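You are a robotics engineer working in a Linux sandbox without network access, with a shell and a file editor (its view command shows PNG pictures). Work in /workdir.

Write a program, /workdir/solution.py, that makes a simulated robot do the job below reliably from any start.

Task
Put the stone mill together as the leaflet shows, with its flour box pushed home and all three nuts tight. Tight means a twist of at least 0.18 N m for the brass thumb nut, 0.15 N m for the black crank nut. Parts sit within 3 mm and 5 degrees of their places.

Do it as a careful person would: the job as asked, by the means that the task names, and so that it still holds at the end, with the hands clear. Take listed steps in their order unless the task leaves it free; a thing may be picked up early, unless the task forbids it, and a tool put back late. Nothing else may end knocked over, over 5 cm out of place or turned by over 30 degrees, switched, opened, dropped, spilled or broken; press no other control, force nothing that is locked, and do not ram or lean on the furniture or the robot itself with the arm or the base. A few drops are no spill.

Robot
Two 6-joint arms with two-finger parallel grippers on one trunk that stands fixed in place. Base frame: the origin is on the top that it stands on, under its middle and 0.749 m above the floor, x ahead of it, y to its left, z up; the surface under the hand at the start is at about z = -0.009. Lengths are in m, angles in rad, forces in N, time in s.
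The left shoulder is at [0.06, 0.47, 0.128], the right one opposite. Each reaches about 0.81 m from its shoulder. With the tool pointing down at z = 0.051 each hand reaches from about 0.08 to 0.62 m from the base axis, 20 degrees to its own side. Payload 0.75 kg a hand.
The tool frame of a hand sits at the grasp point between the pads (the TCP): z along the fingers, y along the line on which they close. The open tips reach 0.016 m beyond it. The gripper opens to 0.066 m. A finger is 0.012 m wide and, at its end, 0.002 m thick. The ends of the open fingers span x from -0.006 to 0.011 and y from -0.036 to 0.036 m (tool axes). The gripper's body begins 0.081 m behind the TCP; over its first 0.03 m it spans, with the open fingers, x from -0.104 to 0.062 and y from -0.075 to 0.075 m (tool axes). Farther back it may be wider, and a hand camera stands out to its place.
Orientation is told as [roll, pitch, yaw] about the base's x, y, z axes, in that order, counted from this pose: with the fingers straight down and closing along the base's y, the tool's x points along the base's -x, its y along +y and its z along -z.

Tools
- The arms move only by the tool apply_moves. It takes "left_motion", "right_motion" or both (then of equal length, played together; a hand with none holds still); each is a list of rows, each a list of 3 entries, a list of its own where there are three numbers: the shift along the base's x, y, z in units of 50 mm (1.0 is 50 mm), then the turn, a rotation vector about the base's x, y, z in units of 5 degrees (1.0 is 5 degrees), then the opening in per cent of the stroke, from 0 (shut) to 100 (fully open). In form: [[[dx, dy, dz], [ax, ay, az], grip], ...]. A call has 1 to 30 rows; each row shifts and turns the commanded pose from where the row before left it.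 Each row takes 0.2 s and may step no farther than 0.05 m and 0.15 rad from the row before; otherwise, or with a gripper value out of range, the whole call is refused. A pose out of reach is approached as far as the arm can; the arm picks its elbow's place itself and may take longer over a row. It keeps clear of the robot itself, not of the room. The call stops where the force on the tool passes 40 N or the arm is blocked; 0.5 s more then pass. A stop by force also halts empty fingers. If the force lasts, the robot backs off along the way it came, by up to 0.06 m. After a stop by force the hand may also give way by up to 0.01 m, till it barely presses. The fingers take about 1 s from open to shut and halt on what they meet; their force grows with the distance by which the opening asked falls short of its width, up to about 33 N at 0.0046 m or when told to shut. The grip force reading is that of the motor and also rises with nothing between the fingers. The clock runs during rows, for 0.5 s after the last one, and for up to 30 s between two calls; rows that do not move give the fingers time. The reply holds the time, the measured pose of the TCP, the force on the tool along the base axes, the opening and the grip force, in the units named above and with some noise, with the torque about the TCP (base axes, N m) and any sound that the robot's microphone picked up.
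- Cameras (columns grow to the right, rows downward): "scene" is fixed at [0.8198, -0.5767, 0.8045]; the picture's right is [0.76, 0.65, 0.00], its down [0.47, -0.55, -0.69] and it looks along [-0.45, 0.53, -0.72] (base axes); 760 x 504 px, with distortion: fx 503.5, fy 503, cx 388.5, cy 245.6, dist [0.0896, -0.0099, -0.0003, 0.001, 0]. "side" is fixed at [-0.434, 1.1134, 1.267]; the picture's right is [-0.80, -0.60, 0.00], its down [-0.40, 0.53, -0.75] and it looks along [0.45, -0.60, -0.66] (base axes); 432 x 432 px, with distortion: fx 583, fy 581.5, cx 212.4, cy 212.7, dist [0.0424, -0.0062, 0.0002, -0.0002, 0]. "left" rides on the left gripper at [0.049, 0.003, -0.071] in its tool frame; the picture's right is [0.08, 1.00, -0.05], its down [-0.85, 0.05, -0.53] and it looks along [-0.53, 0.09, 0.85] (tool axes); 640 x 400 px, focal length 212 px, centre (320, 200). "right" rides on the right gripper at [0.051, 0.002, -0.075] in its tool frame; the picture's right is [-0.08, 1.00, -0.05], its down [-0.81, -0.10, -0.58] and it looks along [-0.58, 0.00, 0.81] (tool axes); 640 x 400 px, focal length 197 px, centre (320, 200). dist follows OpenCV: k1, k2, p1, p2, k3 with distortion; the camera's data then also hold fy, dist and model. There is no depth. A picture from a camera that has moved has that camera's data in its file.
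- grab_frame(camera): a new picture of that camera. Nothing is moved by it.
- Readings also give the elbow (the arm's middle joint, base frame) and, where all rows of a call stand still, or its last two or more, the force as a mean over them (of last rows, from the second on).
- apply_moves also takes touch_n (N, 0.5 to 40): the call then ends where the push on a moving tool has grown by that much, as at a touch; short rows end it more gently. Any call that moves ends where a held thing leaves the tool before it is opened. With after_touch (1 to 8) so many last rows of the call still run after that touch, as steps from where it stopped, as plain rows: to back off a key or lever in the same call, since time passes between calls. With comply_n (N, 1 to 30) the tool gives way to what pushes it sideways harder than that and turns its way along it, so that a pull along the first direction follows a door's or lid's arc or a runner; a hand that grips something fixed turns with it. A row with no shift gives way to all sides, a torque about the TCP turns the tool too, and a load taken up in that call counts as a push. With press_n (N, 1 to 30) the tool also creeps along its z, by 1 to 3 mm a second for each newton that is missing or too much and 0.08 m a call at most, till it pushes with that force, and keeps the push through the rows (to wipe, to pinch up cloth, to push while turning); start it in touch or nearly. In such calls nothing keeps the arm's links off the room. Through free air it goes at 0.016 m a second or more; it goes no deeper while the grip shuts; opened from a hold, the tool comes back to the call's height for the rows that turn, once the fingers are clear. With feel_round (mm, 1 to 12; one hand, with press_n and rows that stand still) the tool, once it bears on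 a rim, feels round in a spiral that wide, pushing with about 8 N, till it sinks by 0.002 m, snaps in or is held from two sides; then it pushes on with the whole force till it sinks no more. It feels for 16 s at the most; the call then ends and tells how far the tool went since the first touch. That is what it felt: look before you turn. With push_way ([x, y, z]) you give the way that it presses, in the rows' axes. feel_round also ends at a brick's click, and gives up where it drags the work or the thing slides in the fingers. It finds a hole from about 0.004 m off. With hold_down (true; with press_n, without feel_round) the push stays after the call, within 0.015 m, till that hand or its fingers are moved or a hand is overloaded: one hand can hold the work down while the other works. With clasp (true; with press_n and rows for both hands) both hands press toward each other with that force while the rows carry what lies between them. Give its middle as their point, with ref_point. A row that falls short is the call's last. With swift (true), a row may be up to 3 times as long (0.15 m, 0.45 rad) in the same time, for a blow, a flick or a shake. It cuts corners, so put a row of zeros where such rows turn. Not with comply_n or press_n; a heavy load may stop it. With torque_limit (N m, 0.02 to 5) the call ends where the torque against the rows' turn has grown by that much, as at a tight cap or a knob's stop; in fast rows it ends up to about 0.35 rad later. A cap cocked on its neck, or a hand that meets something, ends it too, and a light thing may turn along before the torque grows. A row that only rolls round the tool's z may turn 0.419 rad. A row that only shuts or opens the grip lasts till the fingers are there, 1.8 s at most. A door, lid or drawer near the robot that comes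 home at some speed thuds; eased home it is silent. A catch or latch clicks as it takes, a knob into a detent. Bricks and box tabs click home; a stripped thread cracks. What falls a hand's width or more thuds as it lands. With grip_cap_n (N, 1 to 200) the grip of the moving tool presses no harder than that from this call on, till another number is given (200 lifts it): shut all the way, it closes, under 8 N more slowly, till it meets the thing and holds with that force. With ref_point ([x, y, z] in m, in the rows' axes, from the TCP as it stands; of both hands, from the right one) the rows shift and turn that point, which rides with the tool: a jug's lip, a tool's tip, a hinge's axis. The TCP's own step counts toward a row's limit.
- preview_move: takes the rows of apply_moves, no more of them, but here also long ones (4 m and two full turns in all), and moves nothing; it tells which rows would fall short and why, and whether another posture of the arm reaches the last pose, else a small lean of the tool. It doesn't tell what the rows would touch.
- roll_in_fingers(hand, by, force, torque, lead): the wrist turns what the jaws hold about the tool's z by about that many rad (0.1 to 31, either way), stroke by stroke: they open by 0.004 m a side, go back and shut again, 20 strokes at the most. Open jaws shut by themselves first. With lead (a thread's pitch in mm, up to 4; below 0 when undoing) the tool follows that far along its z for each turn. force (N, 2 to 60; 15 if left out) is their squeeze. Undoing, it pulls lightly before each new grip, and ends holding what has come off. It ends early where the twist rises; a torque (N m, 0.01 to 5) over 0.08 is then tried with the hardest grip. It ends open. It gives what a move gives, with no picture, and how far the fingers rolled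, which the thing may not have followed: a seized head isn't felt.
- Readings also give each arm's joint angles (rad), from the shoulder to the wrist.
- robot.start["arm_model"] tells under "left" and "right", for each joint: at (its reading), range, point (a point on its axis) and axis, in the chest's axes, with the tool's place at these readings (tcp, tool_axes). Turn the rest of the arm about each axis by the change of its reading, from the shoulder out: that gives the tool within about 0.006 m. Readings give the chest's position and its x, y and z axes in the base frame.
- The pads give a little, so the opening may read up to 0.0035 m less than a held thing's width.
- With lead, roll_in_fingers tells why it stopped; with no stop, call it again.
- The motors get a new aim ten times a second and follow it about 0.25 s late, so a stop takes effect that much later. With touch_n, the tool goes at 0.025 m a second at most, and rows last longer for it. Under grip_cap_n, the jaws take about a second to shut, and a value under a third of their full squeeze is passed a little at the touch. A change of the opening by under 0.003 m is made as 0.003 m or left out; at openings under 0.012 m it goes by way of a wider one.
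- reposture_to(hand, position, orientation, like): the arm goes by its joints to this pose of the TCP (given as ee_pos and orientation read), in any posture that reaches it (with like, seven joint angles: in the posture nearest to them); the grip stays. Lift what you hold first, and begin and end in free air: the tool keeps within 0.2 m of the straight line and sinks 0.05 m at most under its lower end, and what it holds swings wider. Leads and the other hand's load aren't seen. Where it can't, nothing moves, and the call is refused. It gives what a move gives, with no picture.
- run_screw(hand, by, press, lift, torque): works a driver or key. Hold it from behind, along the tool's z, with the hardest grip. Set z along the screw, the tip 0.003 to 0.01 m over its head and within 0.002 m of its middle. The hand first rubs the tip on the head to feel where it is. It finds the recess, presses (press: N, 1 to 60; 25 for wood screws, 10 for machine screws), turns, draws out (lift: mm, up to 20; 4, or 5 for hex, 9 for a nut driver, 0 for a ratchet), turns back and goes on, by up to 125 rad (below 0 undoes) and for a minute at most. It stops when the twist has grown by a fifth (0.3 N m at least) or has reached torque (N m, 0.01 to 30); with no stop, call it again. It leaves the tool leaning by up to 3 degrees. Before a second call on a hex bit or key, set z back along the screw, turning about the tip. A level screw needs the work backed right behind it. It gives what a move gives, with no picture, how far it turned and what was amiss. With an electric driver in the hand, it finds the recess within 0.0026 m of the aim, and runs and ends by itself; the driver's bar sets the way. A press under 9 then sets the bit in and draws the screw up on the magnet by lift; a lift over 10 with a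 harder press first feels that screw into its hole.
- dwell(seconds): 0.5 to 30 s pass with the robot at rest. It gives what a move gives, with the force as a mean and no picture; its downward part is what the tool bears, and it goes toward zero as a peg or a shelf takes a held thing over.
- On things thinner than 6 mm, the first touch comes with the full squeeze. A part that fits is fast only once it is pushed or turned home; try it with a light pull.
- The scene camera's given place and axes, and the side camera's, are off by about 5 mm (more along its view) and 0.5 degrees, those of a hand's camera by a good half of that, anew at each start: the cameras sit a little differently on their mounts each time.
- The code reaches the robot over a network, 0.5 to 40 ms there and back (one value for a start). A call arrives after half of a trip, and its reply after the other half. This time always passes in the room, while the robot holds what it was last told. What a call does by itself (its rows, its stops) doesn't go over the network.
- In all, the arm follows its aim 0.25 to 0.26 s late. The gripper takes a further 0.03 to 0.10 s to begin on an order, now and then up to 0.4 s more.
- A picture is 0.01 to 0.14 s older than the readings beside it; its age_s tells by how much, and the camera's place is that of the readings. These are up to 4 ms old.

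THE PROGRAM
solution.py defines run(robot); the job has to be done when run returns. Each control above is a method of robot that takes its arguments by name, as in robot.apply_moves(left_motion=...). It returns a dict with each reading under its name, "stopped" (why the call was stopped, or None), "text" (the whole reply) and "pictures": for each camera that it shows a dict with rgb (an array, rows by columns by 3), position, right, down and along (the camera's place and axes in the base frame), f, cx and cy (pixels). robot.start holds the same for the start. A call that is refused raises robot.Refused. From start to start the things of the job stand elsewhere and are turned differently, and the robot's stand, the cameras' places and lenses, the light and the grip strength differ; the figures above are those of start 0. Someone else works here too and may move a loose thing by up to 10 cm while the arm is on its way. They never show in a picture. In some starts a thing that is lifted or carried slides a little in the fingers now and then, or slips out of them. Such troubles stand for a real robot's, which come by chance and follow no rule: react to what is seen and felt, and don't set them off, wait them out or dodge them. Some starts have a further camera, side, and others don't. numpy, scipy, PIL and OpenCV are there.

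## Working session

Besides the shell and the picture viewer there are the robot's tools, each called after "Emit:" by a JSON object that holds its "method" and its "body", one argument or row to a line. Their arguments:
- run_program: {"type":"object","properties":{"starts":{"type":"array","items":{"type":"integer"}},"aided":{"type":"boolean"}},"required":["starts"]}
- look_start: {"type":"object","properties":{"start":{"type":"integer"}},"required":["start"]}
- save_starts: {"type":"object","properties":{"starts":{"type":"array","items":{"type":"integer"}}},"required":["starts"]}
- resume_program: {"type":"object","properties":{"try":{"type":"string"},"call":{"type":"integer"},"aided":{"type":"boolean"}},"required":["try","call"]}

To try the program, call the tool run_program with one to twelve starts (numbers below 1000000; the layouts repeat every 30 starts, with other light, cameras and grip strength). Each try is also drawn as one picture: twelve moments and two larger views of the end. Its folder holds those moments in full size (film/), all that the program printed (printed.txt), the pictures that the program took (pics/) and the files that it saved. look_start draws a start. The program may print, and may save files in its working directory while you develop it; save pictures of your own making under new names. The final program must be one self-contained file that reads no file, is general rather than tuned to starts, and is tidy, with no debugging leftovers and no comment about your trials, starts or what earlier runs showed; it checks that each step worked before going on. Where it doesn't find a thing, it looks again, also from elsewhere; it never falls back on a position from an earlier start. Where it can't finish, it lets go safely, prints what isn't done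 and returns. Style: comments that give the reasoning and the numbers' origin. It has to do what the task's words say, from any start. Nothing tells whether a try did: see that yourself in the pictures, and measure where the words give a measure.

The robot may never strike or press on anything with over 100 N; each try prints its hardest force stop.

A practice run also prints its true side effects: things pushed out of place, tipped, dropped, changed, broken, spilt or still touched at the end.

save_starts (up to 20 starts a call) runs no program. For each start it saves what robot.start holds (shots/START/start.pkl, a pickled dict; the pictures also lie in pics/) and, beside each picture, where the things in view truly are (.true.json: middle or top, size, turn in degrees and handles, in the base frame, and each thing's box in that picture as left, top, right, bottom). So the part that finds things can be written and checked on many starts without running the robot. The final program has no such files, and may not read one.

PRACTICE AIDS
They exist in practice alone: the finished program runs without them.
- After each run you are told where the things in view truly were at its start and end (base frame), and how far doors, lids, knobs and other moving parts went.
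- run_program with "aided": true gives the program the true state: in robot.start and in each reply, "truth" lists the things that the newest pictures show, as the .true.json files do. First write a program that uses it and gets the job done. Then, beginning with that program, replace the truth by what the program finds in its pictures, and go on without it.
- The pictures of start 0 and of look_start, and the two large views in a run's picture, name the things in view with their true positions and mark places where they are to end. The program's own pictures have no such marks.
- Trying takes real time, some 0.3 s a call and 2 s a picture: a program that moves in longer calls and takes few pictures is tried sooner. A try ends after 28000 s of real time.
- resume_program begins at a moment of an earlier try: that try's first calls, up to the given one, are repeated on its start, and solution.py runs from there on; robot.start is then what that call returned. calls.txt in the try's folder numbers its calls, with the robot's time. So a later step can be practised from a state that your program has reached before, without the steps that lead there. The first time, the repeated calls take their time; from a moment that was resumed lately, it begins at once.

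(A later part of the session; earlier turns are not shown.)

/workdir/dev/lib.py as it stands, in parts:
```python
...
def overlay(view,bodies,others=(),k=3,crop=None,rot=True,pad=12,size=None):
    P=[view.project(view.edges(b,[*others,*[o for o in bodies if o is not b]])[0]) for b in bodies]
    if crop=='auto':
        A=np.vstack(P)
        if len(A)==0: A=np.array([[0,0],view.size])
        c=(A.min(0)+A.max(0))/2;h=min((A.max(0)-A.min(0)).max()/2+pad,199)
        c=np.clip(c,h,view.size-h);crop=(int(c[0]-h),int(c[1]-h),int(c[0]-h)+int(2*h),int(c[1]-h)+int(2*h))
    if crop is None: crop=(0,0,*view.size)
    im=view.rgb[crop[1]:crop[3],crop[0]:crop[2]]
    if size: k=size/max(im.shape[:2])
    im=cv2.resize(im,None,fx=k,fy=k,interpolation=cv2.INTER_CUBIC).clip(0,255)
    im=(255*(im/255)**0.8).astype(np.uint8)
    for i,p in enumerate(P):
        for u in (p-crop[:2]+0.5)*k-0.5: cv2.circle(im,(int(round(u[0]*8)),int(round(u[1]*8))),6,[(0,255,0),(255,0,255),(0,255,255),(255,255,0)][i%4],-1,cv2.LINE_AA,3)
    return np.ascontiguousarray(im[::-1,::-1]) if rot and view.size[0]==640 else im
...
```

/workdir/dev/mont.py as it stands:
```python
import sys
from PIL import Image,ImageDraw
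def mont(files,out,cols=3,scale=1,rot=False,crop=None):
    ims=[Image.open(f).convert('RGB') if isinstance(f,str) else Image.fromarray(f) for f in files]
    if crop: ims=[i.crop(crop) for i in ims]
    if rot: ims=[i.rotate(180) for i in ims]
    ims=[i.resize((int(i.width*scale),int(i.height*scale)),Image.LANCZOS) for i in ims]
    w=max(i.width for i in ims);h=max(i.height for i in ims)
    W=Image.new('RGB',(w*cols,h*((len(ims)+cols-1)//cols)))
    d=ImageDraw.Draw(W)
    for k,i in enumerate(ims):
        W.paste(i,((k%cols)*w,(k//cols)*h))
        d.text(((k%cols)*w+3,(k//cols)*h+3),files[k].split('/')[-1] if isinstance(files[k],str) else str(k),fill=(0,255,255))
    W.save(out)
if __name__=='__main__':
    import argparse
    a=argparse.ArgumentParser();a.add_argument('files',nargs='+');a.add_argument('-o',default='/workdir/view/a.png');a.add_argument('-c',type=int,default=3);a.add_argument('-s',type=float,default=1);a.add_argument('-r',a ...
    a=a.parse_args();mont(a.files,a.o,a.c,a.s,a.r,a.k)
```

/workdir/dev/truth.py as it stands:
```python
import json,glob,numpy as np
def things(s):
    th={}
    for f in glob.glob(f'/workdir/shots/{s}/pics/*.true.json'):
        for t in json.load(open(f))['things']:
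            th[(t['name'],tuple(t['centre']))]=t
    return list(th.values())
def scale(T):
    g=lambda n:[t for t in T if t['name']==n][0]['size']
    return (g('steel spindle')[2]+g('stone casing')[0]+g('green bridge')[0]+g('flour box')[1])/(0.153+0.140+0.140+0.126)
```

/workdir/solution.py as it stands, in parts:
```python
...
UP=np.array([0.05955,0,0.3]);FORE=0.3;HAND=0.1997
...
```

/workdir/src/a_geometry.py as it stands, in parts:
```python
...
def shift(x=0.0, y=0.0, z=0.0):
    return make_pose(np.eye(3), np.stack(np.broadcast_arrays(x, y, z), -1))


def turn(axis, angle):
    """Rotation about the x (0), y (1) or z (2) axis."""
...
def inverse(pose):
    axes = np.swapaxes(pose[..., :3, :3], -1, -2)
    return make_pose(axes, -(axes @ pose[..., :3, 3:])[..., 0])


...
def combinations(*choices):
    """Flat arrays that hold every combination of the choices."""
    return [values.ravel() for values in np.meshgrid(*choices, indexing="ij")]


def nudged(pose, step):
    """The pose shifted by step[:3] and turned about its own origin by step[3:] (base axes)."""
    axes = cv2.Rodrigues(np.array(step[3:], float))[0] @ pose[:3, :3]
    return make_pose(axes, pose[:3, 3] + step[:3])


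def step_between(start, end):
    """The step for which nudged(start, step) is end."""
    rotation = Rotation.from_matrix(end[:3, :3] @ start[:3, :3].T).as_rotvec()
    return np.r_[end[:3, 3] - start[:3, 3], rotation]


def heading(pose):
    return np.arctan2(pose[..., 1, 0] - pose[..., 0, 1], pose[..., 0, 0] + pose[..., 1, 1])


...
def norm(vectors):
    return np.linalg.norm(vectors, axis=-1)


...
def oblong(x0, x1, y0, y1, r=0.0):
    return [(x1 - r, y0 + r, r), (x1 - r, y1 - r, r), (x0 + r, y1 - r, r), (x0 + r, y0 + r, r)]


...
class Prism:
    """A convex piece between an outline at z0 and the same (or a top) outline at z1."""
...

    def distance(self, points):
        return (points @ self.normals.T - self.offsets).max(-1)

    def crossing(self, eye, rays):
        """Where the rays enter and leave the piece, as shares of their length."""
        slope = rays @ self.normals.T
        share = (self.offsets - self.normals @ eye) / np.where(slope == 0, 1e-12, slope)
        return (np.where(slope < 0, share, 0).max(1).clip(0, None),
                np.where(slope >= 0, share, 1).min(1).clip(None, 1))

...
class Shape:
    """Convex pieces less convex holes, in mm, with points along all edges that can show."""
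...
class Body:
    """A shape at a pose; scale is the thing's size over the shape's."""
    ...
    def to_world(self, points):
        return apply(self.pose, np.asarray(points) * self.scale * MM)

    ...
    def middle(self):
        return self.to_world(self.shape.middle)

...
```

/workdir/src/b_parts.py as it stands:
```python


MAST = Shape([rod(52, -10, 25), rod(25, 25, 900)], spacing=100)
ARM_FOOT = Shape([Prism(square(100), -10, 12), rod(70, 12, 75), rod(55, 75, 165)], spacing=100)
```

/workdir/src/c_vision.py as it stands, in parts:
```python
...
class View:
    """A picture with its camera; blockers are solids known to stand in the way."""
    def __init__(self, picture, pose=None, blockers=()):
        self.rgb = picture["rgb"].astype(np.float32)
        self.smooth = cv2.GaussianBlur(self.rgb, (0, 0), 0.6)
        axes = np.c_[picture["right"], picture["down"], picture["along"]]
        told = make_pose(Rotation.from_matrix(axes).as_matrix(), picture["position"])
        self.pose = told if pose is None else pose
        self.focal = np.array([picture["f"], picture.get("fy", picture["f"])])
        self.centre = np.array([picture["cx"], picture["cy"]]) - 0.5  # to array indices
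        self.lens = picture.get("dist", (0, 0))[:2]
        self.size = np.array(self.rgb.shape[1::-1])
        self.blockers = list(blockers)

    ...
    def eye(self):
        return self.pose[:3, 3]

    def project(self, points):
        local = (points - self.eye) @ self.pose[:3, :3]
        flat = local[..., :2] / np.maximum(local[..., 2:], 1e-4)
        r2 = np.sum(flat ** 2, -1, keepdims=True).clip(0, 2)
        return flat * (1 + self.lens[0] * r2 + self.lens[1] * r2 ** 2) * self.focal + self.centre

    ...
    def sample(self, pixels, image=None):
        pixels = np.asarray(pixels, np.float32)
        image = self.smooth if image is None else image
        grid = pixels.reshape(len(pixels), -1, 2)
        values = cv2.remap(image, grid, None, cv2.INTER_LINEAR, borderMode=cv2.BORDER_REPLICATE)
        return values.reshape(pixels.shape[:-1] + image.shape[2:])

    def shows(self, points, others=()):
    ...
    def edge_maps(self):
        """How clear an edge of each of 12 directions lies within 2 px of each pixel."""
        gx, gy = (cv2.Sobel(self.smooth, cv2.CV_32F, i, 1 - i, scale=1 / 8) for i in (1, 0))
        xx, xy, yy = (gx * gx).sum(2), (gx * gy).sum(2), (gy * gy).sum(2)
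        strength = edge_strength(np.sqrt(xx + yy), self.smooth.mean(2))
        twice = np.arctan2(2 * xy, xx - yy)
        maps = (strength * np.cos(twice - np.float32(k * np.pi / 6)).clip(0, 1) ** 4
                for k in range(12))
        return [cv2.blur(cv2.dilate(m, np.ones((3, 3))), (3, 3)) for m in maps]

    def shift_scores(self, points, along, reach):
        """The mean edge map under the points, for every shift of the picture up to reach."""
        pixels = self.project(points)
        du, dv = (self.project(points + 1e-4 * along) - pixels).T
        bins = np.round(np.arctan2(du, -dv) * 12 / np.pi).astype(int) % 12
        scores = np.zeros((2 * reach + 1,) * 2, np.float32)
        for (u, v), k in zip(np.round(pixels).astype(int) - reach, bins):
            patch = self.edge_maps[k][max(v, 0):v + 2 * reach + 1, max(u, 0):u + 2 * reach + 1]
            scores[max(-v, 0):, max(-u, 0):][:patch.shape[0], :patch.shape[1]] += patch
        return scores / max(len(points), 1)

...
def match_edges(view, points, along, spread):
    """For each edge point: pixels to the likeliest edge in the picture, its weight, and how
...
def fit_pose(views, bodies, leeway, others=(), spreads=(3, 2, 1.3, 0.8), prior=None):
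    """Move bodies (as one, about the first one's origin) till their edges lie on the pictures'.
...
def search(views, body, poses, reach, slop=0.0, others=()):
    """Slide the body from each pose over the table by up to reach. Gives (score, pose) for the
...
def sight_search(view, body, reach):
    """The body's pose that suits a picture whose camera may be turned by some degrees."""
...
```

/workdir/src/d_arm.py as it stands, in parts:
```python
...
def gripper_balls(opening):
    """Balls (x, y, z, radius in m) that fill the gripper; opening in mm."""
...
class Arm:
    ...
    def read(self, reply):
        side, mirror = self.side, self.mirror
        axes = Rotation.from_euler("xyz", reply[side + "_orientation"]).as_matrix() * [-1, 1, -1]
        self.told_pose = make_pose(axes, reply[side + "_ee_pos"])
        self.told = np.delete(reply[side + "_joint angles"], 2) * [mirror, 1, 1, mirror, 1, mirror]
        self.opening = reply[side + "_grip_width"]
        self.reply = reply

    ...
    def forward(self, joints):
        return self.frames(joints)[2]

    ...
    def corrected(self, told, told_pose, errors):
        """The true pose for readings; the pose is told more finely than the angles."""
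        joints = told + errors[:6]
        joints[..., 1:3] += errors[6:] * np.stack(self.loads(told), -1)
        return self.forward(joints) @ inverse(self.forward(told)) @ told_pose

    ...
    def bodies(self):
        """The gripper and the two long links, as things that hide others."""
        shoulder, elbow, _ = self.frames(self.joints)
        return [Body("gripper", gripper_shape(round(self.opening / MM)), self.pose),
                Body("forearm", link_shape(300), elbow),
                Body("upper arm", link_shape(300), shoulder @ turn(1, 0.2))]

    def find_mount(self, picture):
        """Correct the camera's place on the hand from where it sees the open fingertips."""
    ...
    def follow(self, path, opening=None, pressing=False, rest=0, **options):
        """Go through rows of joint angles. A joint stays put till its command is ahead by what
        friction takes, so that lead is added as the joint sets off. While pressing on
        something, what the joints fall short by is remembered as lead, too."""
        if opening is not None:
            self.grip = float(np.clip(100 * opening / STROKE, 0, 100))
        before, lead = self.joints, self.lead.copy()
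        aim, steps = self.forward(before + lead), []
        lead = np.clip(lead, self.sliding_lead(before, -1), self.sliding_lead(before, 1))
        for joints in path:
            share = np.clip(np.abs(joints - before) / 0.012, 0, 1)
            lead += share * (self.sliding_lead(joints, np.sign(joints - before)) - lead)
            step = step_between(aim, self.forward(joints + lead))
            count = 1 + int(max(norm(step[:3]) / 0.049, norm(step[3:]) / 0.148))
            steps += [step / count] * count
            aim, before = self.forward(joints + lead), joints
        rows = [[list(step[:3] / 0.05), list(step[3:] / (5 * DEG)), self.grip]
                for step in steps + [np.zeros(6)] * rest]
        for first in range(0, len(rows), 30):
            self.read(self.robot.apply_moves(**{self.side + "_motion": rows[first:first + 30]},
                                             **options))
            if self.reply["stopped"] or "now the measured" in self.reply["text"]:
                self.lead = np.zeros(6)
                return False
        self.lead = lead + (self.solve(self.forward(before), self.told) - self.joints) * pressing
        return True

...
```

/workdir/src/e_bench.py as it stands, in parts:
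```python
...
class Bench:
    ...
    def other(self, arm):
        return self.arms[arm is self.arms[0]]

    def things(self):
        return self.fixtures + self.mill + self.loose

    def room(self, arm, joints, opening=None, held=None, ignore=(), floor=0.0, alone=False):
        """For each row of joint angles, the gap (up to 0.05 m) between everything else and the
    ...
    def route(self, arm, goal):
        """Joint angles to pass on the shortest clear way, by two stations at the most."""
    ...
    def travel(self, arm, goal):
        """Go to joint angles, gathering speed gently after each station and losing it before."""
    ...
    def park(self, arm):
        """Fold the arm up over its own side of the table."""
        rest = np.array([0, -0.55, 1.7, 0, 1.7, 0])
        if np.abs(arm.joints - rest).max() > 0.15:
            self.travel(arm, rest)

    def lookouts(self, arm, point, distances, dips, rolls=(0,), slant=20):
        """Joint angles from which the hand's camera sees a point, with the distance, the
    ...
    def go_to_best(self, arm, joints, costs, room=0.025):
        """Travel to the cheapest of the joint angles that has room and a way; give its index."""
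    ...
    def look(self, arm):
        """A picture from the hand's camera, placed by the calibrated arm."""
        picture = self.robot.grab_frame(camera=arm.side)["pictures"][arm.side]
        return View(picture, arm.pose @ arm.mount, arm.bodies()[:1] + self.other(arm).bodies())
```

```bash
cd /workdir && df -h . | tail -1 && head -5 runs/005_start0/calls.txt && cat > src/f_mill.py <<'EOF'


# ======================================================================================
# Finding the mill's base, and calibrating both arms on it
# ======================================================================================

def table_grid(cell, height):
    """Points that cover everything within reach of the arms."""
    x, y = np.meshgrid(np.arange(-0.4, 0.85, cell), np.arange(-0.9, 0.9, cell), indexing="ij")
    return np.stack([x, y, np.full_like(x, height)], -1)


def peaks(scores, apart, least):
    """Indices of local maxima, highest first."""
    found = np.argwhere((scores == ndimage.maximum_filter(scores, apart)) & (scores > least))
    return sorted(map(tuple, found), key=lambda index: -scores[index])


class Sighting:
    """An arm's readings, and where the base then seemed to be from its camera."""

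    def __init__(self, arm, view, fit, scale):
        self.arm, self.told, self.told_pose = arm, arm.told, arm.told_pose
        self.camera, self.base, self.scale = view.pose, fit.pose, scale
        # No set of offsets explains the arm to better than 0.3 mm and 2 mrad.
        spread = (np.linalg.inv(fit.information + np.eye(6))
                  + np.diag([0.0003] * 3 + [0.002] * 3) ** 2)
        self.weights = np.linalg.cholesky(np.linalg.inv(spread)).T


class MillFinder(Bench):
    def fixed_views(self):
        blockers = [body for arm in self.arms for body in arm.bodies()] + self.fixtures
        return [View(self.robot.grab_frame(camera=name)["pictures"][name], blockers=blockers)
                for name in ("scene", "side") if name in self.robot.start["pictures"]]

    def find_base(self, views):
        """Try the base's edges on each large patch that is warmer in colour than the table."""
        grid = table_grid(0.005, 0.055)
        fits = []
        for view in views:
            colour = view.sample(view.project(grid))
            shown = view.shows(grid.reshape(-1, 3)).reshape(grid.shape[:2])
            warmth = (colour[..., 0] - colour[..., 2]) / (colour.sum(2) + 30)
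            ahead = shown & (norm(grid[..., :2] - [0.3, 0]) < 0.35)
            if not ahead.any():
                continue
            warm = np.float32(shown & (warmth > np.median(warmth[ahead]) + 0.03))
            patches = cv2.GaussianBlur(warm, (0, 0), 7) - cv2.GaussianBlur(warm, (0, 0), 25)
            for index in peaks(patches, 15, 0.12)[:6]:
                base = Body("base", BASE, shift(*grid[index][:2], self.table))
                poses = base.pose @ turn(2, np.arange(0, 360, 8) * DEG)
                for _, pose in search([view], base, poses, 0.05, 0.005)[:3]:
                    fits += [(fit_pose([view], [Body("base", BASE, pose, scale)],
                                       [0.02, 0.02, 0.001, 0, 0, 0.2]), scale)
                             for scale in (0.94, 0.99, 1.04)]
        fits = [(fit, scale) for fit, scale in fits if fit.count > 120 and fit.support > 0.45]
        fits.sort(key=lambda found: -found[0].support)
        return [Body("base", BASE, fit.pose, scale) for k, (fit, scale) in enumerate(fits)
                if all(norm(fit.pose[:3, 3] - other.pose[:3, 3]) > 0.05 for other, _ in fits[:k])]

    def calibrate(self, base):
        """Look at the base in many postures. That gives the joints' offsets, the cameras'
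        seats, and the base's pose and size. Gives the pictures; None if it isn't the base."""
        self.mill, self.scale = [base], base.scale
        sightings, shots, seats = [], [], {arm: arm.mount for arm in self.arms}
        for arm in sorted(self.arms, key=lambda arm: norm(arm.shoulder - base.middle)):
            joints, distance = self.lookouts(arm, base.middle, (0.21, 0.26, 0.32),
                                             range(30, 90, 10), range(-180, 180, 30), 22)[:2]
            novelty, mounts = np.minimum(1, 2 - np.abs(joints[:, 5])), []
            for count in range(10):
                self.go_to_best(arm, joints, 5 * distance - novelty)
                novelty = np.minimum(novelty if count else 9,
                                     norm((joints - arm.joints) * [1, 1, 1, 1, 1, 0.4]))
                view = self.look(arm)
                guess = sight_search(view, base, 50 if count < 3 else 20)
                fit = fit_pose([view], [base.at(guess)], [0.02] * 3 + [0.1] * 3,
                               spreads=(5, 3, 2, 1.3, 0.8))
                mounts.append(arm.find_mount(view.picture))
                shots.append((arm, arm.told, arm.told_pose, view))
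                seats[arm] = max(mounts, key=lambda found: found[0])[1]
                if fit.support > 0.5 and fit.count > 150:
                    sightings.append(Sighting(arm, view, fit, base.scale))
                    self.adjust(sightings, seats)
                if count - sum(sighting.arm is arm for sighting in sightings) > 3:
                    self.park(arm)
                    return None
            self.park(arm)
        for arm, told, told_pose, view in shots:
            view.blockers[0].pose = arm.corrected(told, told_pose, arm.errors)
            view.pose = view.blockers[0].pose @ arm.mount
        views = [view for *_, view in shots if self.anchor(view) is not None]
        self.find_front(views)
        return views

    def adjust(self, sightings, seats):
        """Least squares over all sightings so far; seats are the cameras' by the fingertips."""
        base = self.mill[0]
        start, scale = base.pose, base.scale
        # Expected sizes: of the base's error so far, of offsets, flex, and the seat's error.
        sizes = np.r_[[0.015] * 3, 0.05, 0.04,
                      ([0.05] * 6 + [0.02] * 2 + [0.001] * 3 + [0.007] * 3) * 2]

        def unpack(shares):
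            values = shares * sizes
            arms = {arm: (part[:8], nudged(seats[arm], part[8:]))
                    for arm, part in zip(self.arms, np.split(values[5:], 2))}
            return nudged(start, np.r_[values[:3], 0, 0, values[3]]), scale + values[4], arms

        def misses(shares):
            pose, size, arms = unpack(shares)
            rows = [shares]
            for sighting in sightings:
                errors, mount = arms[sighting.arm]
                tool = sighting.arm.corrected(sighting.told, sighting.told_pose, errors)
                seen = inverse(tool @ mount) @ pose
                seen[:3, 3] *= sighting.scale / size
                miss = sighting.weights @ step_between(sighting.camera @ seen, sighting.base)
                rows.append(miss / (1 + miss @ miss / 20) ** 0.35)  # a false fit counts little
            return np.concatenate(rows)

        result = least_squares(misses, np.zeros(len(sizes)), ftol=1e-4, max_nfev=40)
        base.pose, base.scale, arms = unpack(result.x)
        self.scale, self.table = base.scale, base.pose[2, 3]
        for arm in self.arms:
            arm.errors, arm.mount = arms[arm]

    def anchor(self, view, others=()):
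        """Correct a picture's camera by the mill in it; gives that correction, or None."""
        firm = [body for body in self.mill if body.name not in TURNING]
        fit = fit_pose([view], firm, [0.003] * 3 + [0.008] * 3, spreads=(4, 2.5, 1.5, 0.8),
                       others=[*others, *(body for body in self.things() if body not in firm)])
        if fit.support < 0.35 or fit.count < 60:
            return None
        correction = self.mill[0].pose @ inverse(fit.pose)
        view.pose = correction @ view.pose
        return correction

    def find_front(self, views):
        """But for the opening for the flour box, the base looks the same from both sides."""
        base, evidence = self.mill[0], 0.0
        for view, side in itertools.product(views, (-1, 1)):
            points = base.to_world(np.transpose(combinations([side * FRONT], [-41, 41],
                                                             range(12, 46, 3))))
            points = points[view.shows(points, [base])]
            if len(points):
                weight = match_edges(view, points, np.tile(UP, (len(points), 1)), 1.0)[1]
                evidence += side * np.sum(weight - 0.25)
        if evidence < 0:
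            base.pose = base.pose @ turn(2, np.pi)
EOF
python - <<'EOF'
s=open('/workdir/src/c_vision.py').read()
s=s.replace('''        self.rgb = picture["rgb"].astype(np.float32)
        self.smooth = cv2.GaussianBlur(self.rgb, (0, 0), 0.6)
''','''        self.picture = picture
        self.smooth = cv2.GaussianBlur(picture["rgb"].astype(np.float32), (0, 0), 0.6)
''').replace("self.rgb.shape","self.smooth.shape")
s=s.replace("return [cv2.blur(cv2.dilate(m, np.ones((3, 3))), (3, 3)) for m in maps]","return [cv2.blur(cv2.dilate(np.uint8(255 * m), np.ones((3, 3))), (3, 3)) for m in maps]").replace("return scores / max(len(points), 1)","return scores / (255 * max(len(points), 1))")
open('/workdir/src/c_vision.py','w').write(s)
s=open('/workdir/dev/lib.py').read()
s=s.replace("im=view.rgb[","im=view.picture['rgb'].astype(np.float32)[")
open('/workdir/dev/lib.py','w').write(s)
EOF
cat >> src/b_parts.py <<'EOF'
FRONT = -51.4
BASE = Shape([Prism(oblong(-53.65, 53.65, -75.38, 75.38, 4.4), 50, 65.5, sides=12),
              Prism(oblong(-56.9, 56.9, -98.9, 98.9, 8.2), 0, 8, sides=16),
              Prism(oblong(FRONT, -FRONT, -73.1, 73.1), 8, 50)]
             + [rod(3.86, 65.5, 168, 0, y) for y in (-56, 56)] + [rod(2.2, 65.5, 71.5, 0, y) for y in (-20, 20)],
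             [rod(10.44, 56, 65.51), Prism(oblong(FRONT - 0.01, 46, -41, 41), 8, 50)], 1.5)
TURNING = ("spindle", "runner", "crank", "cap")
LEAFLET = Shape([Prism(oblong(-210, 210, -96, 96), 0, 265, top=oblong(-210, 210, 40, 96))], spacing=20)
EOF
cat > dev/hooks.py <<'EOF'


# ---------------------------------------------------------------- dev only
import pickle, sys, time, traceback
np.set_printoptions(precision=2, suppress=True, linewidth=220)
class Tap:
    def __init__(s, robot, n=0):
        s.r = robot; s.start = robot.start; s.Refused = robot.Refused; s.n = n; s.t = 0; s.truth = {}; s.last = []
        s.f = open('out.log', 'w'); s.views = []; s.moves = []; s.take(robot.start); s.texts = open('texts.log', 'w')
    def take(s, r):
        s.t = r.get('t', s.t)
        if r.get('truth') and r.get('pictures'):
            s.last = r['truth']
            for t in r['truth']:
                s.truth[(t['name'], tuple(t['centre']))] = t
    def __getattr__(s, k):
        def call(**kw):
            s.n += 1
            r = getattr(s.r, k)(**kw); s.take(r)
            L = [l for l in r.get('text', '').split('\n') if l and not l.startswith(('left_', 'right_', 'chest', 't:', 'left joints', 'right joints'))]
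            if k != 'grab_frame': print(s.n, k, {a: (len(b) if a.endswith('motion') else b) for a, b in kw.items()}, L, file=s.texts)
            if r.get('stopped'): log('   STOP', k, r['stopped'])
            for l in L:
                if 'sound' in l.lower() or 'heard' in l.lower(): log('   SOUND', l)
            return r
        return call
TAP = None
def log(*a):
    if TAP is None: print(*a)
    else: print('[%d %.0fs]' % (TAP.n, TAP.t), *a, file=TAP.f, flush=True)
def wrap_method(cls, name):
    def deco(fn):
        old = getattr(cls, name)
        setattr(cls, name, lambda self, *a, **k: fn(old, self, *a, **k))
    return deco
def brief(b): return None if b is None else (b.name, b.pose.copy(), b.scale)
@wrap_method(Bench, 'look')
def _(old, self, arm):
    v = old(self, arm); v.n = TAP.n
    TAP.views.append(dict(n=TAP.n, side=arm.side, pose=v.pose.copy(), tool=arm.pose, told=arm.told, told_pose=arm.told_pose, opening=arm.opening, mount=arm.mount, other=(self.other(arm).joints, self.other(arm).opening),
                          mill=[brief(b) for b in self.mill], loose=[brief(b) for b in self.loose], held={a.side: brief(a.held) for a in self.arms}, truth=TAP.last, scale=self.scale))
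    return v
@wrap_method(Arm, 'follow')
def _(old, self, path, *a, **k):
    q0, l0 = self.joints, self.lead.copy()
    r = old(self, path, *a, **k)
    TAP.moves.append(dict(n=TAP.n, side=self.side, q0=q0, l0=l0, path=np.array(path), q1=self.joints, l1=self.lead.copy(), k=k, held=self.held and self.held.name, F=self.reply[self.side + '_wrist_force'], T=self.reply[self.side + '_ft_torque'], w=self.opening, g=self.reply[self.side + '_finger_force']))
    return r
def dev_run(robot, fn, n=0):
    global TAP
    TAP = Tap(robot, n); t = time.process_time()
    try: fn(TAP)
    except Exception:
        log(traceback.format_exc()); print('CRASH', traceback.format_exc()[-300:])
    log('cpu', time.process_time() - t)
    pickle.dump((TAP.views, TAP.moves), open('log.pkl', 'wb')); TAP.texts.close()
NAMES = {'flour box': 'box', 'brass bush': 'bush', 'grey bed stone': 'bed', 'steel spindle': 'spindle', 'beige runner stone': 'runner', 'stone casing': 'casing', 'wooden hopper': 'hopper', 'black pillar': 'pillar', 'green bridge': 'bridge', 'orange crank': 'crank', 'brass thumb nut': 'thumb', 'black crank nut': 'cap', 'spindle block': 'block', 'leaflet': 'leaflet'}
EOF
cat > dev/x_views.py <<'EOF'
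def boxes(tap):
    out = []
    for t in tap.truth.values():
        P = shift(*t['centre'][:2], t['foot_top_z'][0]) @ turn(2, t['yaw'] * DEG); a, b, c = np.array(t['size']) * 1000
        if t['name'] == 'leaflet': out.append(Body('leaflet', LEAFLET, P, a / 420))
        elif t['name'] in NAMES: out.append(Body(NAMES[t['name']], Shape([Prism(oblong(-a / 2, a / 2, -b / 2, b / 2), 0, c)], spacing=50), P))
    return out
def main(tap):
    log(__import__('os').path.exists('/workdir/dev/lib.py'), __import__('os').getcwd())
    J = MillFinder(tap)
    for arm in J.arms: J.park(arm)
    V = J.fixed_views()
    for arm in J.arms:
        for a in (0, -0.7, -1.4, -2.1, 0.7):
            J.travel(arm, np.array([-a * arm.mirror, -0.55, 1.7, 0, 1.9, 0])); J.look(arm)
        J.park(arm)
    bases = J.find_base(V); log([(b.pose[:3, 3], b.scale) for b in bases])
    J.loose = [b for b in boxes(tap) if b.name == 'leaflet']; log([b.pose[:3, 3] for b in J.loose])
    J.loose.append(Body('clutter', Shape([Prism(oblong(150, 900, -330, 330), 0, 150)], spacing=500), np.eye(4)))
    views = J.calibrate(bases[0]); b = J.mill[0]
    log('mill', b.pose[:3, 3] * 1000, heading(b.pose) / DEG, b.scale, len(views))
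    for arm in J.arms: log(arm.errors * 1000, arm.mount[:3, 3] * 1000)
    J.loose = boxes(tap); log([b.name for b in J.loose])
    for arm in J.arms:
        for part in sorted(J.loose + J.mill, key=lambda b: b.middle[0]):
            if part.name == 'leaflet' or (part.name != 'base' and norm(part.middle - arm.shoulder) > norm(part.middle - J.other(arm).shoulder)): continue
            for want in (15, 40, 75):
                d0 = max(0.115, 0.08 + part.radius * 0.9)
                q, d, dip, be, ro = J.lookouts(arm, part.middle, d0 + np.arange(5) * 0.025, range(15, 90, 10), (-60, -30, 0, 30, 60, 150, -150), 15)
                try: i = J.go_to_best(arm, q, d * 5 + abs(dip - want * DEG) + 0.1 * abs(ro), 0.02)
                except Trouble as e: log(e); continue
                e = step_between(arm.forward(q[i]), arm.pose) * 1000
                J.look(arm); TAP.views[-1]['what'] = brief(part); log(part.name, d[i], dip[i] / DEG, e, q[i])
        J.park(arm)
def run(robot): dev_run(robot, main)
EOF
cat > dev/build.sh <<'EOF'
#!/bin/bash
# build.sh [dev file]: without argument the final program
cd /workdir
if [ -z "$1" ]; then cat src/*.py > solution.py; else cat src/*.py dev/hooks.py "$@" > solution.py; fi
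python -c "import solution"
EOF
chmod +x dev/build.sh; dev/build.sh dev/x_views.py
```

```text
/dev/vda        252G  1.9G   80G   3% /
1 2.6 s apply_moves
2 4.7 s apply_moves
3 4.7 s grab_frame
4 8.2 s apply_moves
5 9.8 s apply_moves
```

Emit:
{"method": "run_program", "body": {
  "starts": [6],
  "aided": true
}}

```text
start 6: the program ran to its end; ended at 185 s after 65 calls; force stops 0; side effects: none; picture: runs/010_start6/film.png
truly, at the start (base frame, m): flour box middle [0.363, 0.444, 0.012], turned 163.0 degrees; brass bush middle [0.576, -0.166, 0.004], turned -132.0 degrees; grey bed stone middle [0.346, 0.3, 0.0], turned -64.0 degrees; steel spindle middle [0.488, -0.047, 0.073], turned 91.0 degrees; beige runner stone middle [0.17, -0.03, 0.001], turned -64.0 degrees; stone casing middle [0.132, 0.201, 0.014], turned 166.0 degrees; wooden hopper middle [0.316, -0.101, 0.014], turned 57.0 degrees; black pillar middle [0.267, 0.313, 0.014], turned -20.0 degrees; black pillar middle [0.488, 0.112, 0.014], turned -155.0 degrees; green bridge middle [0.254, -0.238, -0.004], turned -35.0 degrees; orange crank middle [0.394, -0.226, 0.018], turned -55.0 degrees; brass thumb nut middle [0.307, 0.011, -0.001], turned -84.0 degrees; brass thumb nut middle [0.405, 0.313, -0.001], turned 1.0 degrees; black crank nut middle [0.45, -0.385, 0.001], turned 139.0 degrees; spindle block middle [0.488, -0.047, 0.005], turned -85.0 degrees; leaflet middle [0.595, 0.431, 0.122], turned -92.0 degrees
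truly, at the end (base frame, m): flour box middle [0.363, 0.444, 0.012], turned 163.0 degrees; brass bush middle [0.576, -0.166, 0.004], turned -132.0 degrees; grey bed stone middle [0.346, 0.3, 0.0], turned -64.0 degrees; steel spindle middle [0.488, -0.047, 0.073], turned 91.0 degrees; beige runner stone middle [0.17, -0.03, 0.001], turned -64.0 degrees; stone casing middle [0.132, 0.201, 0.014], turned 166.0 degrees; wooden hopper middle [0.316, -0.101, 0.014], turned 57.0 degrees; black pillar middle [0.267, 0.313, 0.014], turned -20.0 degrees; black pillar middle [0.488, 0.112, 0.014], turned -155.0 degrees; green bridge middle [0.254, -0.238, -0.004], turned -35.0 degrees; orange crank middle [0.394, -0.226, 0.018], turned -55.0 degrees; brass thumb nut middle [0.307, 0.011, -0.001], turned -84.0 degrees; brass thumb nut middle [0.405, 0.313, -0.001], turned 1.0 degrees; black crank nut middle [0.45, -0.385, 0.001], turned 139.0 degrees; spindle block middle [0.488, -0.047, 0.005], turned -85.0 degrees; leaflet middle [0.595, 0.431, 0.122], turned -92.0 degrees
CRASH   File "solution.py", line 783, in travel
    stations, path = self.route(arm, goal), []
                     ~~~~~~~~~~^^^^^^^^^^^
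  File "solution.py", line 779, in route
    raise Trouble(f"there is no clear way for the {arm.side} arm")
<run_path>.Trouble: there is no clear way for the right arm
```

```bash
cd /workdir; cut -c1-200 runs/010_start6/out.log | head -20; head -5 runs/010_start6/texts.log; python - <<'EOF'
import sys;sys.path.insert(0,'dev')
from lib import *
V,M=pickle.load(open('runs/010_start6/log.pkl','rb'))
for m in M[10:]: print(m['n'],m['side'],len(m['path']),m['q1'],(m['q1']-m['path'][-1])*1000,m['l1']*1000)
EOF
```

```text
[0 0s] True /workdir/runs/010_start6
[26 38s] [(array([0.4 , 0.09, 0.  ]), 1.04)]
[26 38s] [array([ 0.59,  0.43, -0.01])]
[65 185s] Traceback (most recent call last):
  File "solution.py", line 1033, in dev_run
    try: fn(TAP)
         ~~^^^^^
  File "solution.py", line 1058, in main
    views = J.calibrate(bases[0]); b = J.mill[0]
  File "solution.py", line 903, in calibrate
    self.go_to_best(arm, joints, 5 * distance - novelty)
    ~~~~~~~~~~~~~~~^^^^^^^^^^^^^^^^^^^^^^^^^^^^^^^^^^^^^
  File "solution.py", line 820, in go_to_best
    self.travel(arm, joints[index])
    ~~~~~~~~~~~^^^^^^^^^^^^^^^^^^^^
  File "solution.py", line 783, in travel
    stations, path = self.route(arm, goal), []
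                     ~~~~~~~~~~^^^^^^^^^^^
  File "solution.py", line 779, in route
    raise Trouble(f"there is no clear way for the {arm.side} arm")
1 apply_moves {'left_motion': 11} []
2 apply_moves {'right_motion': 16} []
5 apply_moves {'left_motion': 4} []
7 apply_moves {'left_motion': 8} []
9 apply_moves {'left_motion': 8} []
20 right 8 [ 1.4  -0.54  1.7  -0.    1.91 -0.  ] [-3.43  6.93 -2.45 -1.82  5.1  -4.02] [ 2.   -8.13  2.72 -1.72  0.48 -0.36]
22 right 8 [ 2.09 -0.55  1.7   0.01  1.89 -0.  ] [-8.5  -3.17 -1.97  5.99 -8.24 -4.57] [  2.   -10.09   3.19  -0.76  -0.76   0.62]
24 right 24 [-0.71 -0.56  1.71 -0.    1.9  -0.02] [-11.89 -12.38   5.33  -1.2   -0.4  -19.19] [-2.   -6.33  3.51 -2.44  1.13  1.38]
26 right 8 [-0.02 -0.54  1.7  -0.    1.7  -0.01] [-15.25   6.54  -0.85  -0.26   2.89  -6.04] [ 2.    1.98 -1.74 -1.73 -3.    2.74]
27 left 25 [-0.73  0.37  1.14 -0.12  1.54  0.85] [  0.31   2.45   0.69 -14.93   1.13   8.37] [ -2.     6.   -10.99  -5.     2.83   3.  ]
30 left 48 [-0.33 -0.54  2.43 -1.24  0.53 -2.52] [ 25.94 -12.77  11.52 -44.99 -21.1   32.1 ] [  2.   -13.66   5.15  -5.    -3.    -3.  ]
34 left 67 [-1.17 -0.27  2.16  0.76  0.52  2.91] [ -23.18   15.65  -32.99 -100.48   15.25   93.53] [-2.    6.    5.15  5.   -3.    3.  ]
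37 left 57 [-0.98  0.1   1.61  0.25  0.94 -2.85] [ -5.88   9.34 -11.51  32.2  -10.6  -23.72] [  2.     6.   -10.97  -5.     3.     3.  ]
39 left 14 [-0.64  0.74  0.57 -0.37  1.84 -2.63] [  4.97  32.24 -42.35   7.12  13.75  -0.11] [  2.    6.  -10.9  -5.    3.    3. ]
42 left 46 [-0.11 -0.26  2.14 -0.96  0.95  2.76] [49.54 -3.55 -9.95 -6.12 37.46 12.23] [  2.   -19.93   5.15  -5.    -3.     3.  ]
45 left 42 [-0.5   0.29  1.43 -0.67  1.26 -1.95] [-28.43  -4.36   1.13  47.3  -41.05 -30.66] [ -2.     6.   -10.97   5.     3.    -3.  ]
48 left 46 [-1.44  0.15  1.7   0.97  1.35  0.6 ] [-30.82 -21.95  29.56   7.23 -46.88   2.76] [-2.    6.    5.11  5.   -3.   -3.  ]
50 left 22 [-1.09  0.24  1.43  0.47  1.14  2.78] [  4.49 -40.57  65.45  11.9  -99.38 -25.74] [  2.   6. -11.  -5.  -3.   3.]
53 left 33 [-0.83 -0.37  2.21 -0.01  0.57 -0.03] [  54.32  -44.85   40.27 -116.42  -61.78  126.39] [ 2.    4.74  5.11  2.11 -3.   -3.  ]
55 left 11 [ 0.   -0.52  1.69  0.01  1.68  0.02] [  2.42  25.52  -5.43   8.82 -21.01  17.57] [  2.   -12.51 -10.74   4.13   3.     2.83]
56 right 22 [ 0.76  0.49  1.05  0.38  1.29 -0.87] [ -7.01  17.06 -14.78  15.28  12.76 -17.71] [  2.   6. -11.   5.  -3.  -3.]
59 right 39 [ 1.33  0.01  1.94 -1.07  0.48 -2.72] [ -20.31   38.02  -85.82  281.82   63.59 -295.23] [  2.   -24.85   5.26  -5.    -3.    -3.  ]
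62 right 51 [ 1.25 -0.04  1.9  -0.4   0.43  2.41] [  -6.82    1.19  -20.05  123.28   27.27 -111.05] [ -2.   -25.2    4.71   5.    -3.     3.  ]
64 right 17 [0.93 0.69 0.72 0.26 1.27 2.76] [ 11.6   -0.89  12.27 -19.37  -9.56   7.44] [ -2.     6.   -10.96   5.     3.     3.  ]
```

```bash
cd /workdir && python - <<'EOF'
s=open('/workdir/src/d_arm.py').read()
s=s.replace('''        aim, steps = self.forward(before + lead), []
''','''        offsets = self.told - before
        aim, steps = self.forward(self.told + lead), []
''').replace('''            step = step_between(aim, self.forward(joints + lead))
''','''            step = step_between(aim, self.forward(joints + offsets + lead))
''').replace("aim, before = self.forward(joints + lead), joints","aim, before = nudged(aim, step), joints")
open('/workdir/src/d_arm.py','w').write(s)
EOF
cat >> dev/lib.py <<'EOF'
import json
from PIL import Image
def load_pic(run,n,cam):
    f=glob.glob(f'{run}/pics/*{n:03d}_{cam}.png');f=[x for x in f if int(x.split('/')[-1].split('_')[0])==n][0]
    p=json.load(open(f[:-3]+'json'));p['rgb']=np.array(Image.open(f).convert('RGB'));return p
class Fake:
    def __init__(s,n): s.start=pickle.load(open(f'/workdir/shots/{n%30}/start.pkl','rb'))
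def set_arm(a,q,w=0.066):
    a.told=np.array(q,float);a.told_pose=a.forward(a.told);a.opening=w
EOF
cat > /tmp/t.py <<'EOF'
import sys;sys.path.insert(0,'dev')
from lib import *
V,M=pickle.load(open('runs/010_start6/log.pkl','rb'))
J=MillFinder(Fake(6));v=V[-1];print(v['mill'])
set_arm(J.arms[0],v['other'][0]);set_arm(J.arms[1],M[-1]['q1'])
J.mill=[Body('base',BASE,*v['mill'][0][1:])];J.loose=[Body('leaflet',LEAFLET,*v['loose'][0][1:]),Body('clutter', Shape([Prism(oblong(150, 900, -330, 330), 0, 150)], spacing=500), np.eye(4))]
a=J.arms[1];print(len(gripper_balls(66)))
for b in J.things(): print(b.name,J.room(a,a.joints,ignore=[x for x in J.things() if x is not b])*1000)
t=time.time();print(J.route(a,np.array([0,-.55,1.7,0,1.7,0])),time.time()-t)
ims=[]
for v in V[10:]:
    w=View(load_pic('runs/010_start6',v['n'],v['side']),v['pose']);ims.append(overlay(w,[Body('base',BASE,*v['mill'][0][1:])],crop='auto',size=300,pad=30))
mont(ims,'view/a.png',5)
EOF
python /tmp/t.py
```

```text
[('base', array([[ 1.  , -0.02, -0.  ,  0.39],
       [ 0.02,  1.  , -0.  ,  0.08],
       [ 0.  ,  0.  ,  1.  , -0.01],
       [ 0.  ,  0.  ,  0.  ,  1.  ]]), np.float64(1.0546223621197766))]
226
mast [50.]
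left [50.]
right [50.]
base [28.82]
leaflet [50.]
clutter [19.09]
[[ 0.93  0.69  0.72  0.26  1.27  2.76]
 [ 0.93  0.69  0.72  0.26  1.27  2.76]
 [ 0.   -0.55  1.7   0.    1.7   0.  ]
 [ 0.   -0.55  1.7   0.    1.7   0.  ]] 0.055013179779052734Traceback (most recent call last):
  File "/tmp/t.py", line 12, in <module>
    w=View(load_pic('runs/010_start6',v['n'],v['side']),v['pose']);ims.append(overlay(w,[Body('base',BASE,*v['mill'][0][1:])],crop='auto',size=300,pad=30))
           ~~~~~~~~^^^^^^^^^^^^^^^^^^^^^^^^^^^^^^^^^^^^
  File "/workdir/dev/lib.py", line 99, in load_pic
    f=glob.glob(f'{run}/pics/*{n:03d}_{cam}.png');f=[x for x in f if int(x.split('/')[-1].split('_')[0])==n][0]
                                                    ~~~~~~~~~~~~~~~~~~~~~~~~~~~~~~~~~~~~~~~~~~~~~~~~~~~~~~~~^^^
IndexError: list index out of range
```

View /workdir/view/a.png

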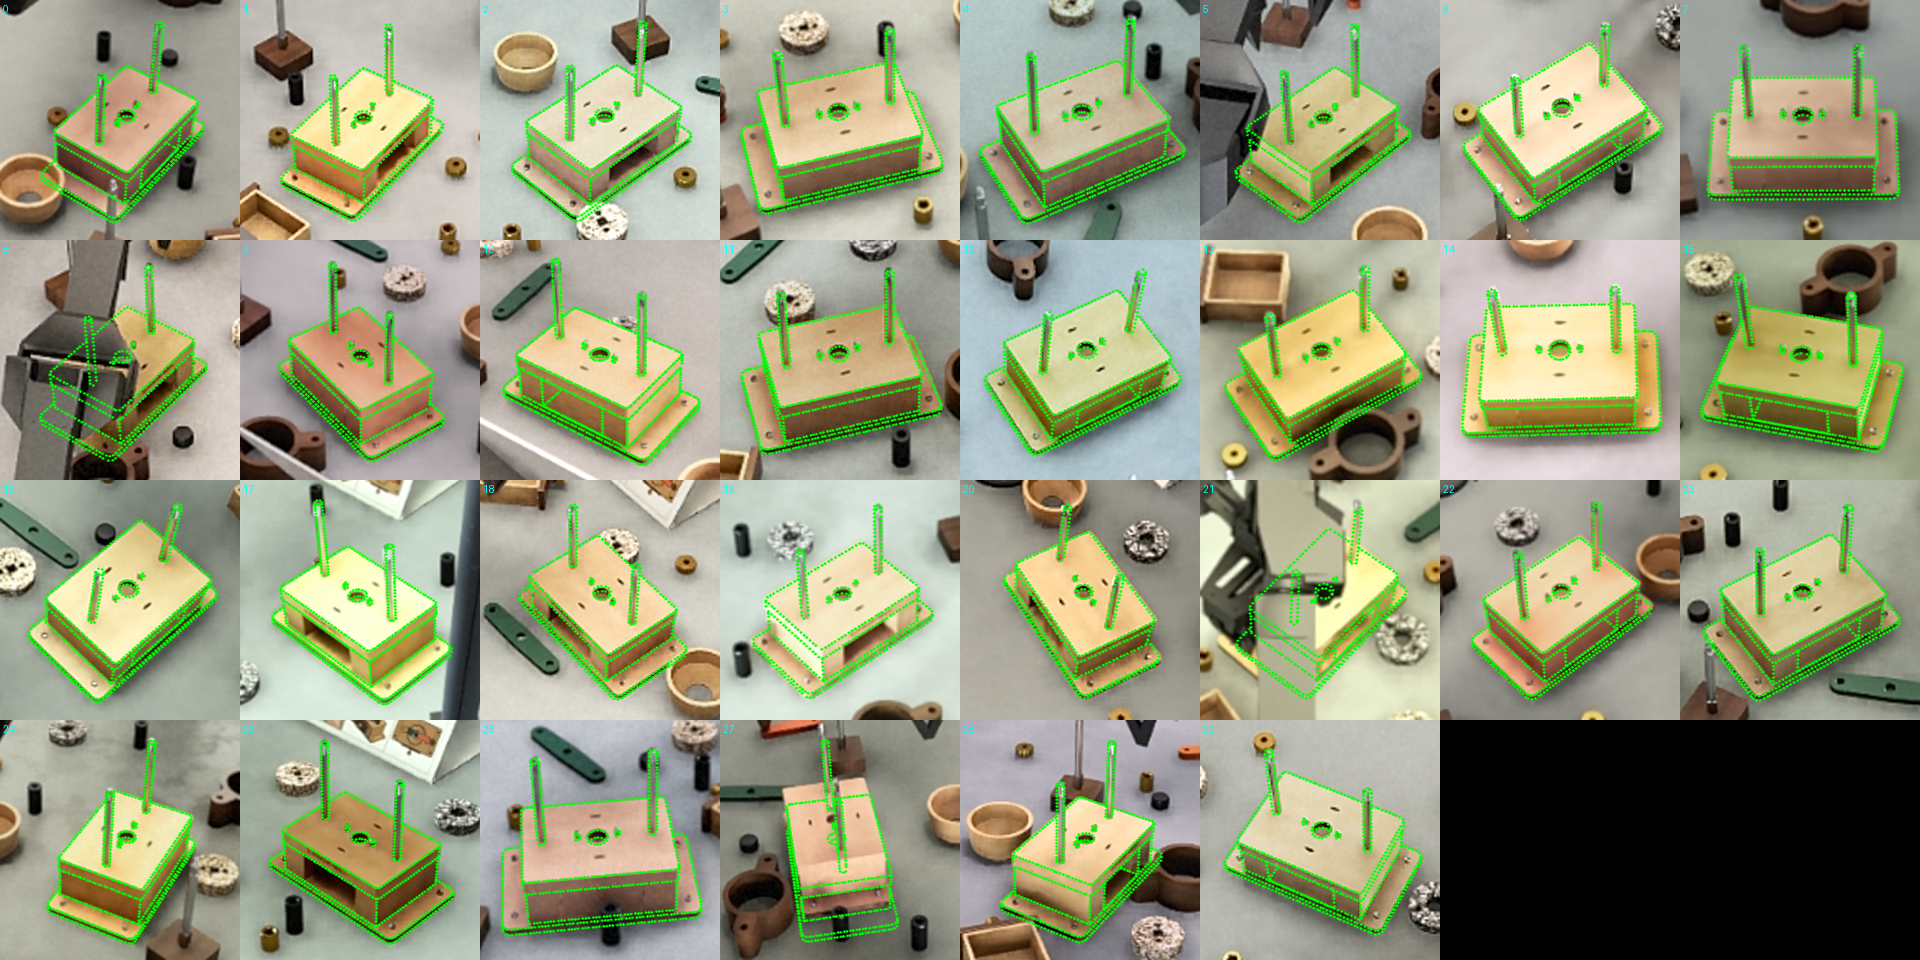

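```bash
cd /workdir && ls runs/010_start6/pics | grep png | tr '\n' ' '; grep -c grab runs/010_start6/calls.txt; grep grab runs/010_start6/calls.txt | cut -d' ' -f1 | tr '\n' ' '
```

```text
000_left.png 000_right.png 000_scene.png 000_side.png 004_scene.png 005_side.png 007_left.png 009_left.png 012_left.png 014_left.png 017_left.png 020_right.png 023_right.png 025_right.png 027_right.png 030_right.png 034_left.png 038_left.png 044_left.png 049_left.png 051_left.png 055_left.png 059_left.png 063_left.png 066_left.png 070_left.png 074_right.png 078_right.png 082_right.png 084_right.png 26
3 4 6 8 10 12 14 17 19 21 23 25 28 31 35 38 40 43 46 49 51 54 57 60 63 65 
```

```bash
cd /workdir && python - <<'EOF'
s=open('/workdir/dev/lib.py').read()
a=s.index("    f=glob.glob(f'{run}/pics");b=s.index("    p=json.load")
s=s[:a]+'''    calls=[int(l.split()[0]) for l in open(f'{run}/calls.txt') if 'grab' in l]
    fs=sorted([x for x in glob.glob(f'{run}/pics/*.png') if '/000_' not in x],key=lambda x:int(x.split('/')[-1].split('_')[0]))
    f=fs[calls.index(n)-len(calls)];assert cam in f.split('/')[-1],(f,cam)
'''+s[b:]
open('/workdir/dev/lib.py','w').write(s)
s=open('/tmp/t.py').read()
s=s.replace("ims=[]","""Q=J.lookouts(a,J.mill[0].middle,(0.21, 0.26, 0.32),range(30, 90, 10), range(-180, 180, 30), 22)[0];Q=Q[J.room(a,Q)>.025];print(len(Q))
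for q in Q[::len(Q)//12]:
    t=time.time()
    try: r=J.route(a,q);print(q,'ok',time.time()-t)
    except Trouble: print(q,'fail',J.room(a,q),time.time()-t)
ims=[]""").replace(";print(v['mill'])","")
open('/tmp/t.py','w').write(s)
EOF
python /tmp/t.py | tail -14
```

```text
347
[ 1.29  0.67  0.86 -0.65  1.26 -2.02] fail [0.03] 0.5033020973205566
[1.09 0.24 1.42 0.04 0.89 1.48] fail [0.03] 0.46581363677978516
[ 0.84  0.38  1.17  0.24  1.04 -1.99] ok 0.2804715633392334
[ 1.21  0.27  1.39 -0.57  0.89 -1.61] ok 0.42063045501708984
[1.08 0.48 0.92 0.03 1.22 2.32] fail [0.05] 0.2919743061065674
[ 1.49  0.23  1.49 -0.73  1.24  0.73] fail [0.03] 0.5073473453521729
[ 1.38  0.17  1.49 -0.7   1.2  -0.14] fail [0.05] 0.4792826175689697
[ 0.62  0.42  1.05  0.54  1.51 -0.5 ] ok 0.2782561779022217
[ 1.31  0.36  1.05 -0.53  1.47 -0.42] fail [0.05] 0.37537360191345215
[0.66 0.03 1.81 1.1  0.84 1.3 ] fail [0.05] 0.5766377449035645
[ 1.41  0.31  1.24 -0.75  1.09 -2.38] fail [0.05] 0.5229265689849854
[0.7  0.29 1.22 0.71 1.29 1.31] fail [0.05] 0.3632187843322754
[0.86 0.39 0.94 0.44 1.36 1.85] fail [0.05] 0.3483388423919678
```

```bash
cd /workdir && head -7 /tmp/t.py > /tmp/u.py && cat >> /tmp/u.py <<'EOF'
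q=a.joints
for g in(np.r_[q[0],-.3,1.3,0,1.5,q[5]],np.r_[0,-.55,1.7,0,1.7,0],np.r_[1.08,.48,.92,.03,1.22,2.32]):
    W=np.linspace(q,g,30);print(J.room(a,W)*1000,a.forward(W)[:8,2,3]*1000)
EOF
python /tmp/u.py
```

```text
226
[28.82 31.05 23.49 25.81 28.22 30.7  50.   50.   50.   50.   50.   50.   50.   50.   50.   50.   50.   50.   50.   50.   50.   50.   50.   50.   50.   50.   50.   50.   50.   50.  ] [196.61 208.93 221.03 232.88 244.5  255.86 266.96 277.78]
[28.82 29.69 38.7  32.78 37.41 50.   50.   50.   50.   50.   50.   50.   50.   50.   50.   50.   50.   50.   50.   50.   50.   50.   50.   50.   50.   50.   50.   50.   50.   50.  ] [196.61 208.33 219.69 230.67 241.25 251.43 261.18 270.49]
[28.82 28.32 28.66 28.68 29.66 29.89 31.53 31.54 32.46 33.71 35.87 38.04 39.51 40.32 22.19 22.48 22.79 23.1  23.42 23.75 24.1  24.45 47.31 48.05 48.79 49.53 50.   50.   50.   50.  ] [196.61 198.25 199.88 201.52 203.16 204.8  206.44 208.09]
```

```bash
cd /workdir && python - <<'EOF'
s=open('/workdir/src/a_geometry.py').read()
s=s.replace('''    def distance(self, points):
        return (points @ self.normals.T - self.offsets).max(-1)
''','''    def distance(self, points):
        """Below 0 inside. Outside: to the farthest face's plane, then along it to the face."""
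        heights = points @ self.normals.T - self.offsets
        face, height = heights.argmax(-1), heights.max(-1)
        cosines = self.normals @ self.normals.T
        sines = np.sqrt(np.maximum(1 - cosines ** 2, 1e-4))
        aside = ((heights - height[..., None] * cosines[face]) / sines[face]).max(-1)
        return np.where(height > 0, np.hypot(height, aside), height)
''')
open('/workdir/src/a_geometry.py','w').write(s)
EOF
python /tmp/t.py | tail -14; dev/build.sh dev/x_views.py
```

```text
401
[ 1.29  0.67  0.86 -0.65  1.26 -2.02] ok 0.12613511085510254
[ 0.71  0.66  0.73  0.44  1.52 -1.1 ] ok 0.058846473693847656
[0.74 0.48 1.04 0.55 1.4  0.33] ok 0.06901288032531738
[ 1.31  0.42  1.17 -0.7   1.17 -1.32] ok 0.10691332817077637
[0.61 0.87 0.46 0.91 1.65 1.81] ok 0.06511545181274414
[ 1.    0.38  1.12 -0.01  1.01 -2.6 ] ok 0.09286165237426758
[ 0.5   0.66  0.81  0.71  1.48 -2.01] ok 0.06268715858459473
[ 1.02 -0.11  1.95 -0.4   0.42 -1.39] ok 0.08514595031738281
[ 1.22  0.46  0.81 -0.2   1.63  0.66] ok 0.03748512268066406
[ 0.79  0.42  0.92  0.34  1.59 -0.02] ok 0.0374448299407959
[ 1.41  0.31  1.24 -0.75  1.09 -2.38] ok 0.10485291481018066
[ 0.96  0.24  1.19 -0.05  1.08 -2.07] ok 0.06225705146789551
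[0.72 0.58 0.65 0.63 1.57 1.85] ok 0.03376197814941406
```

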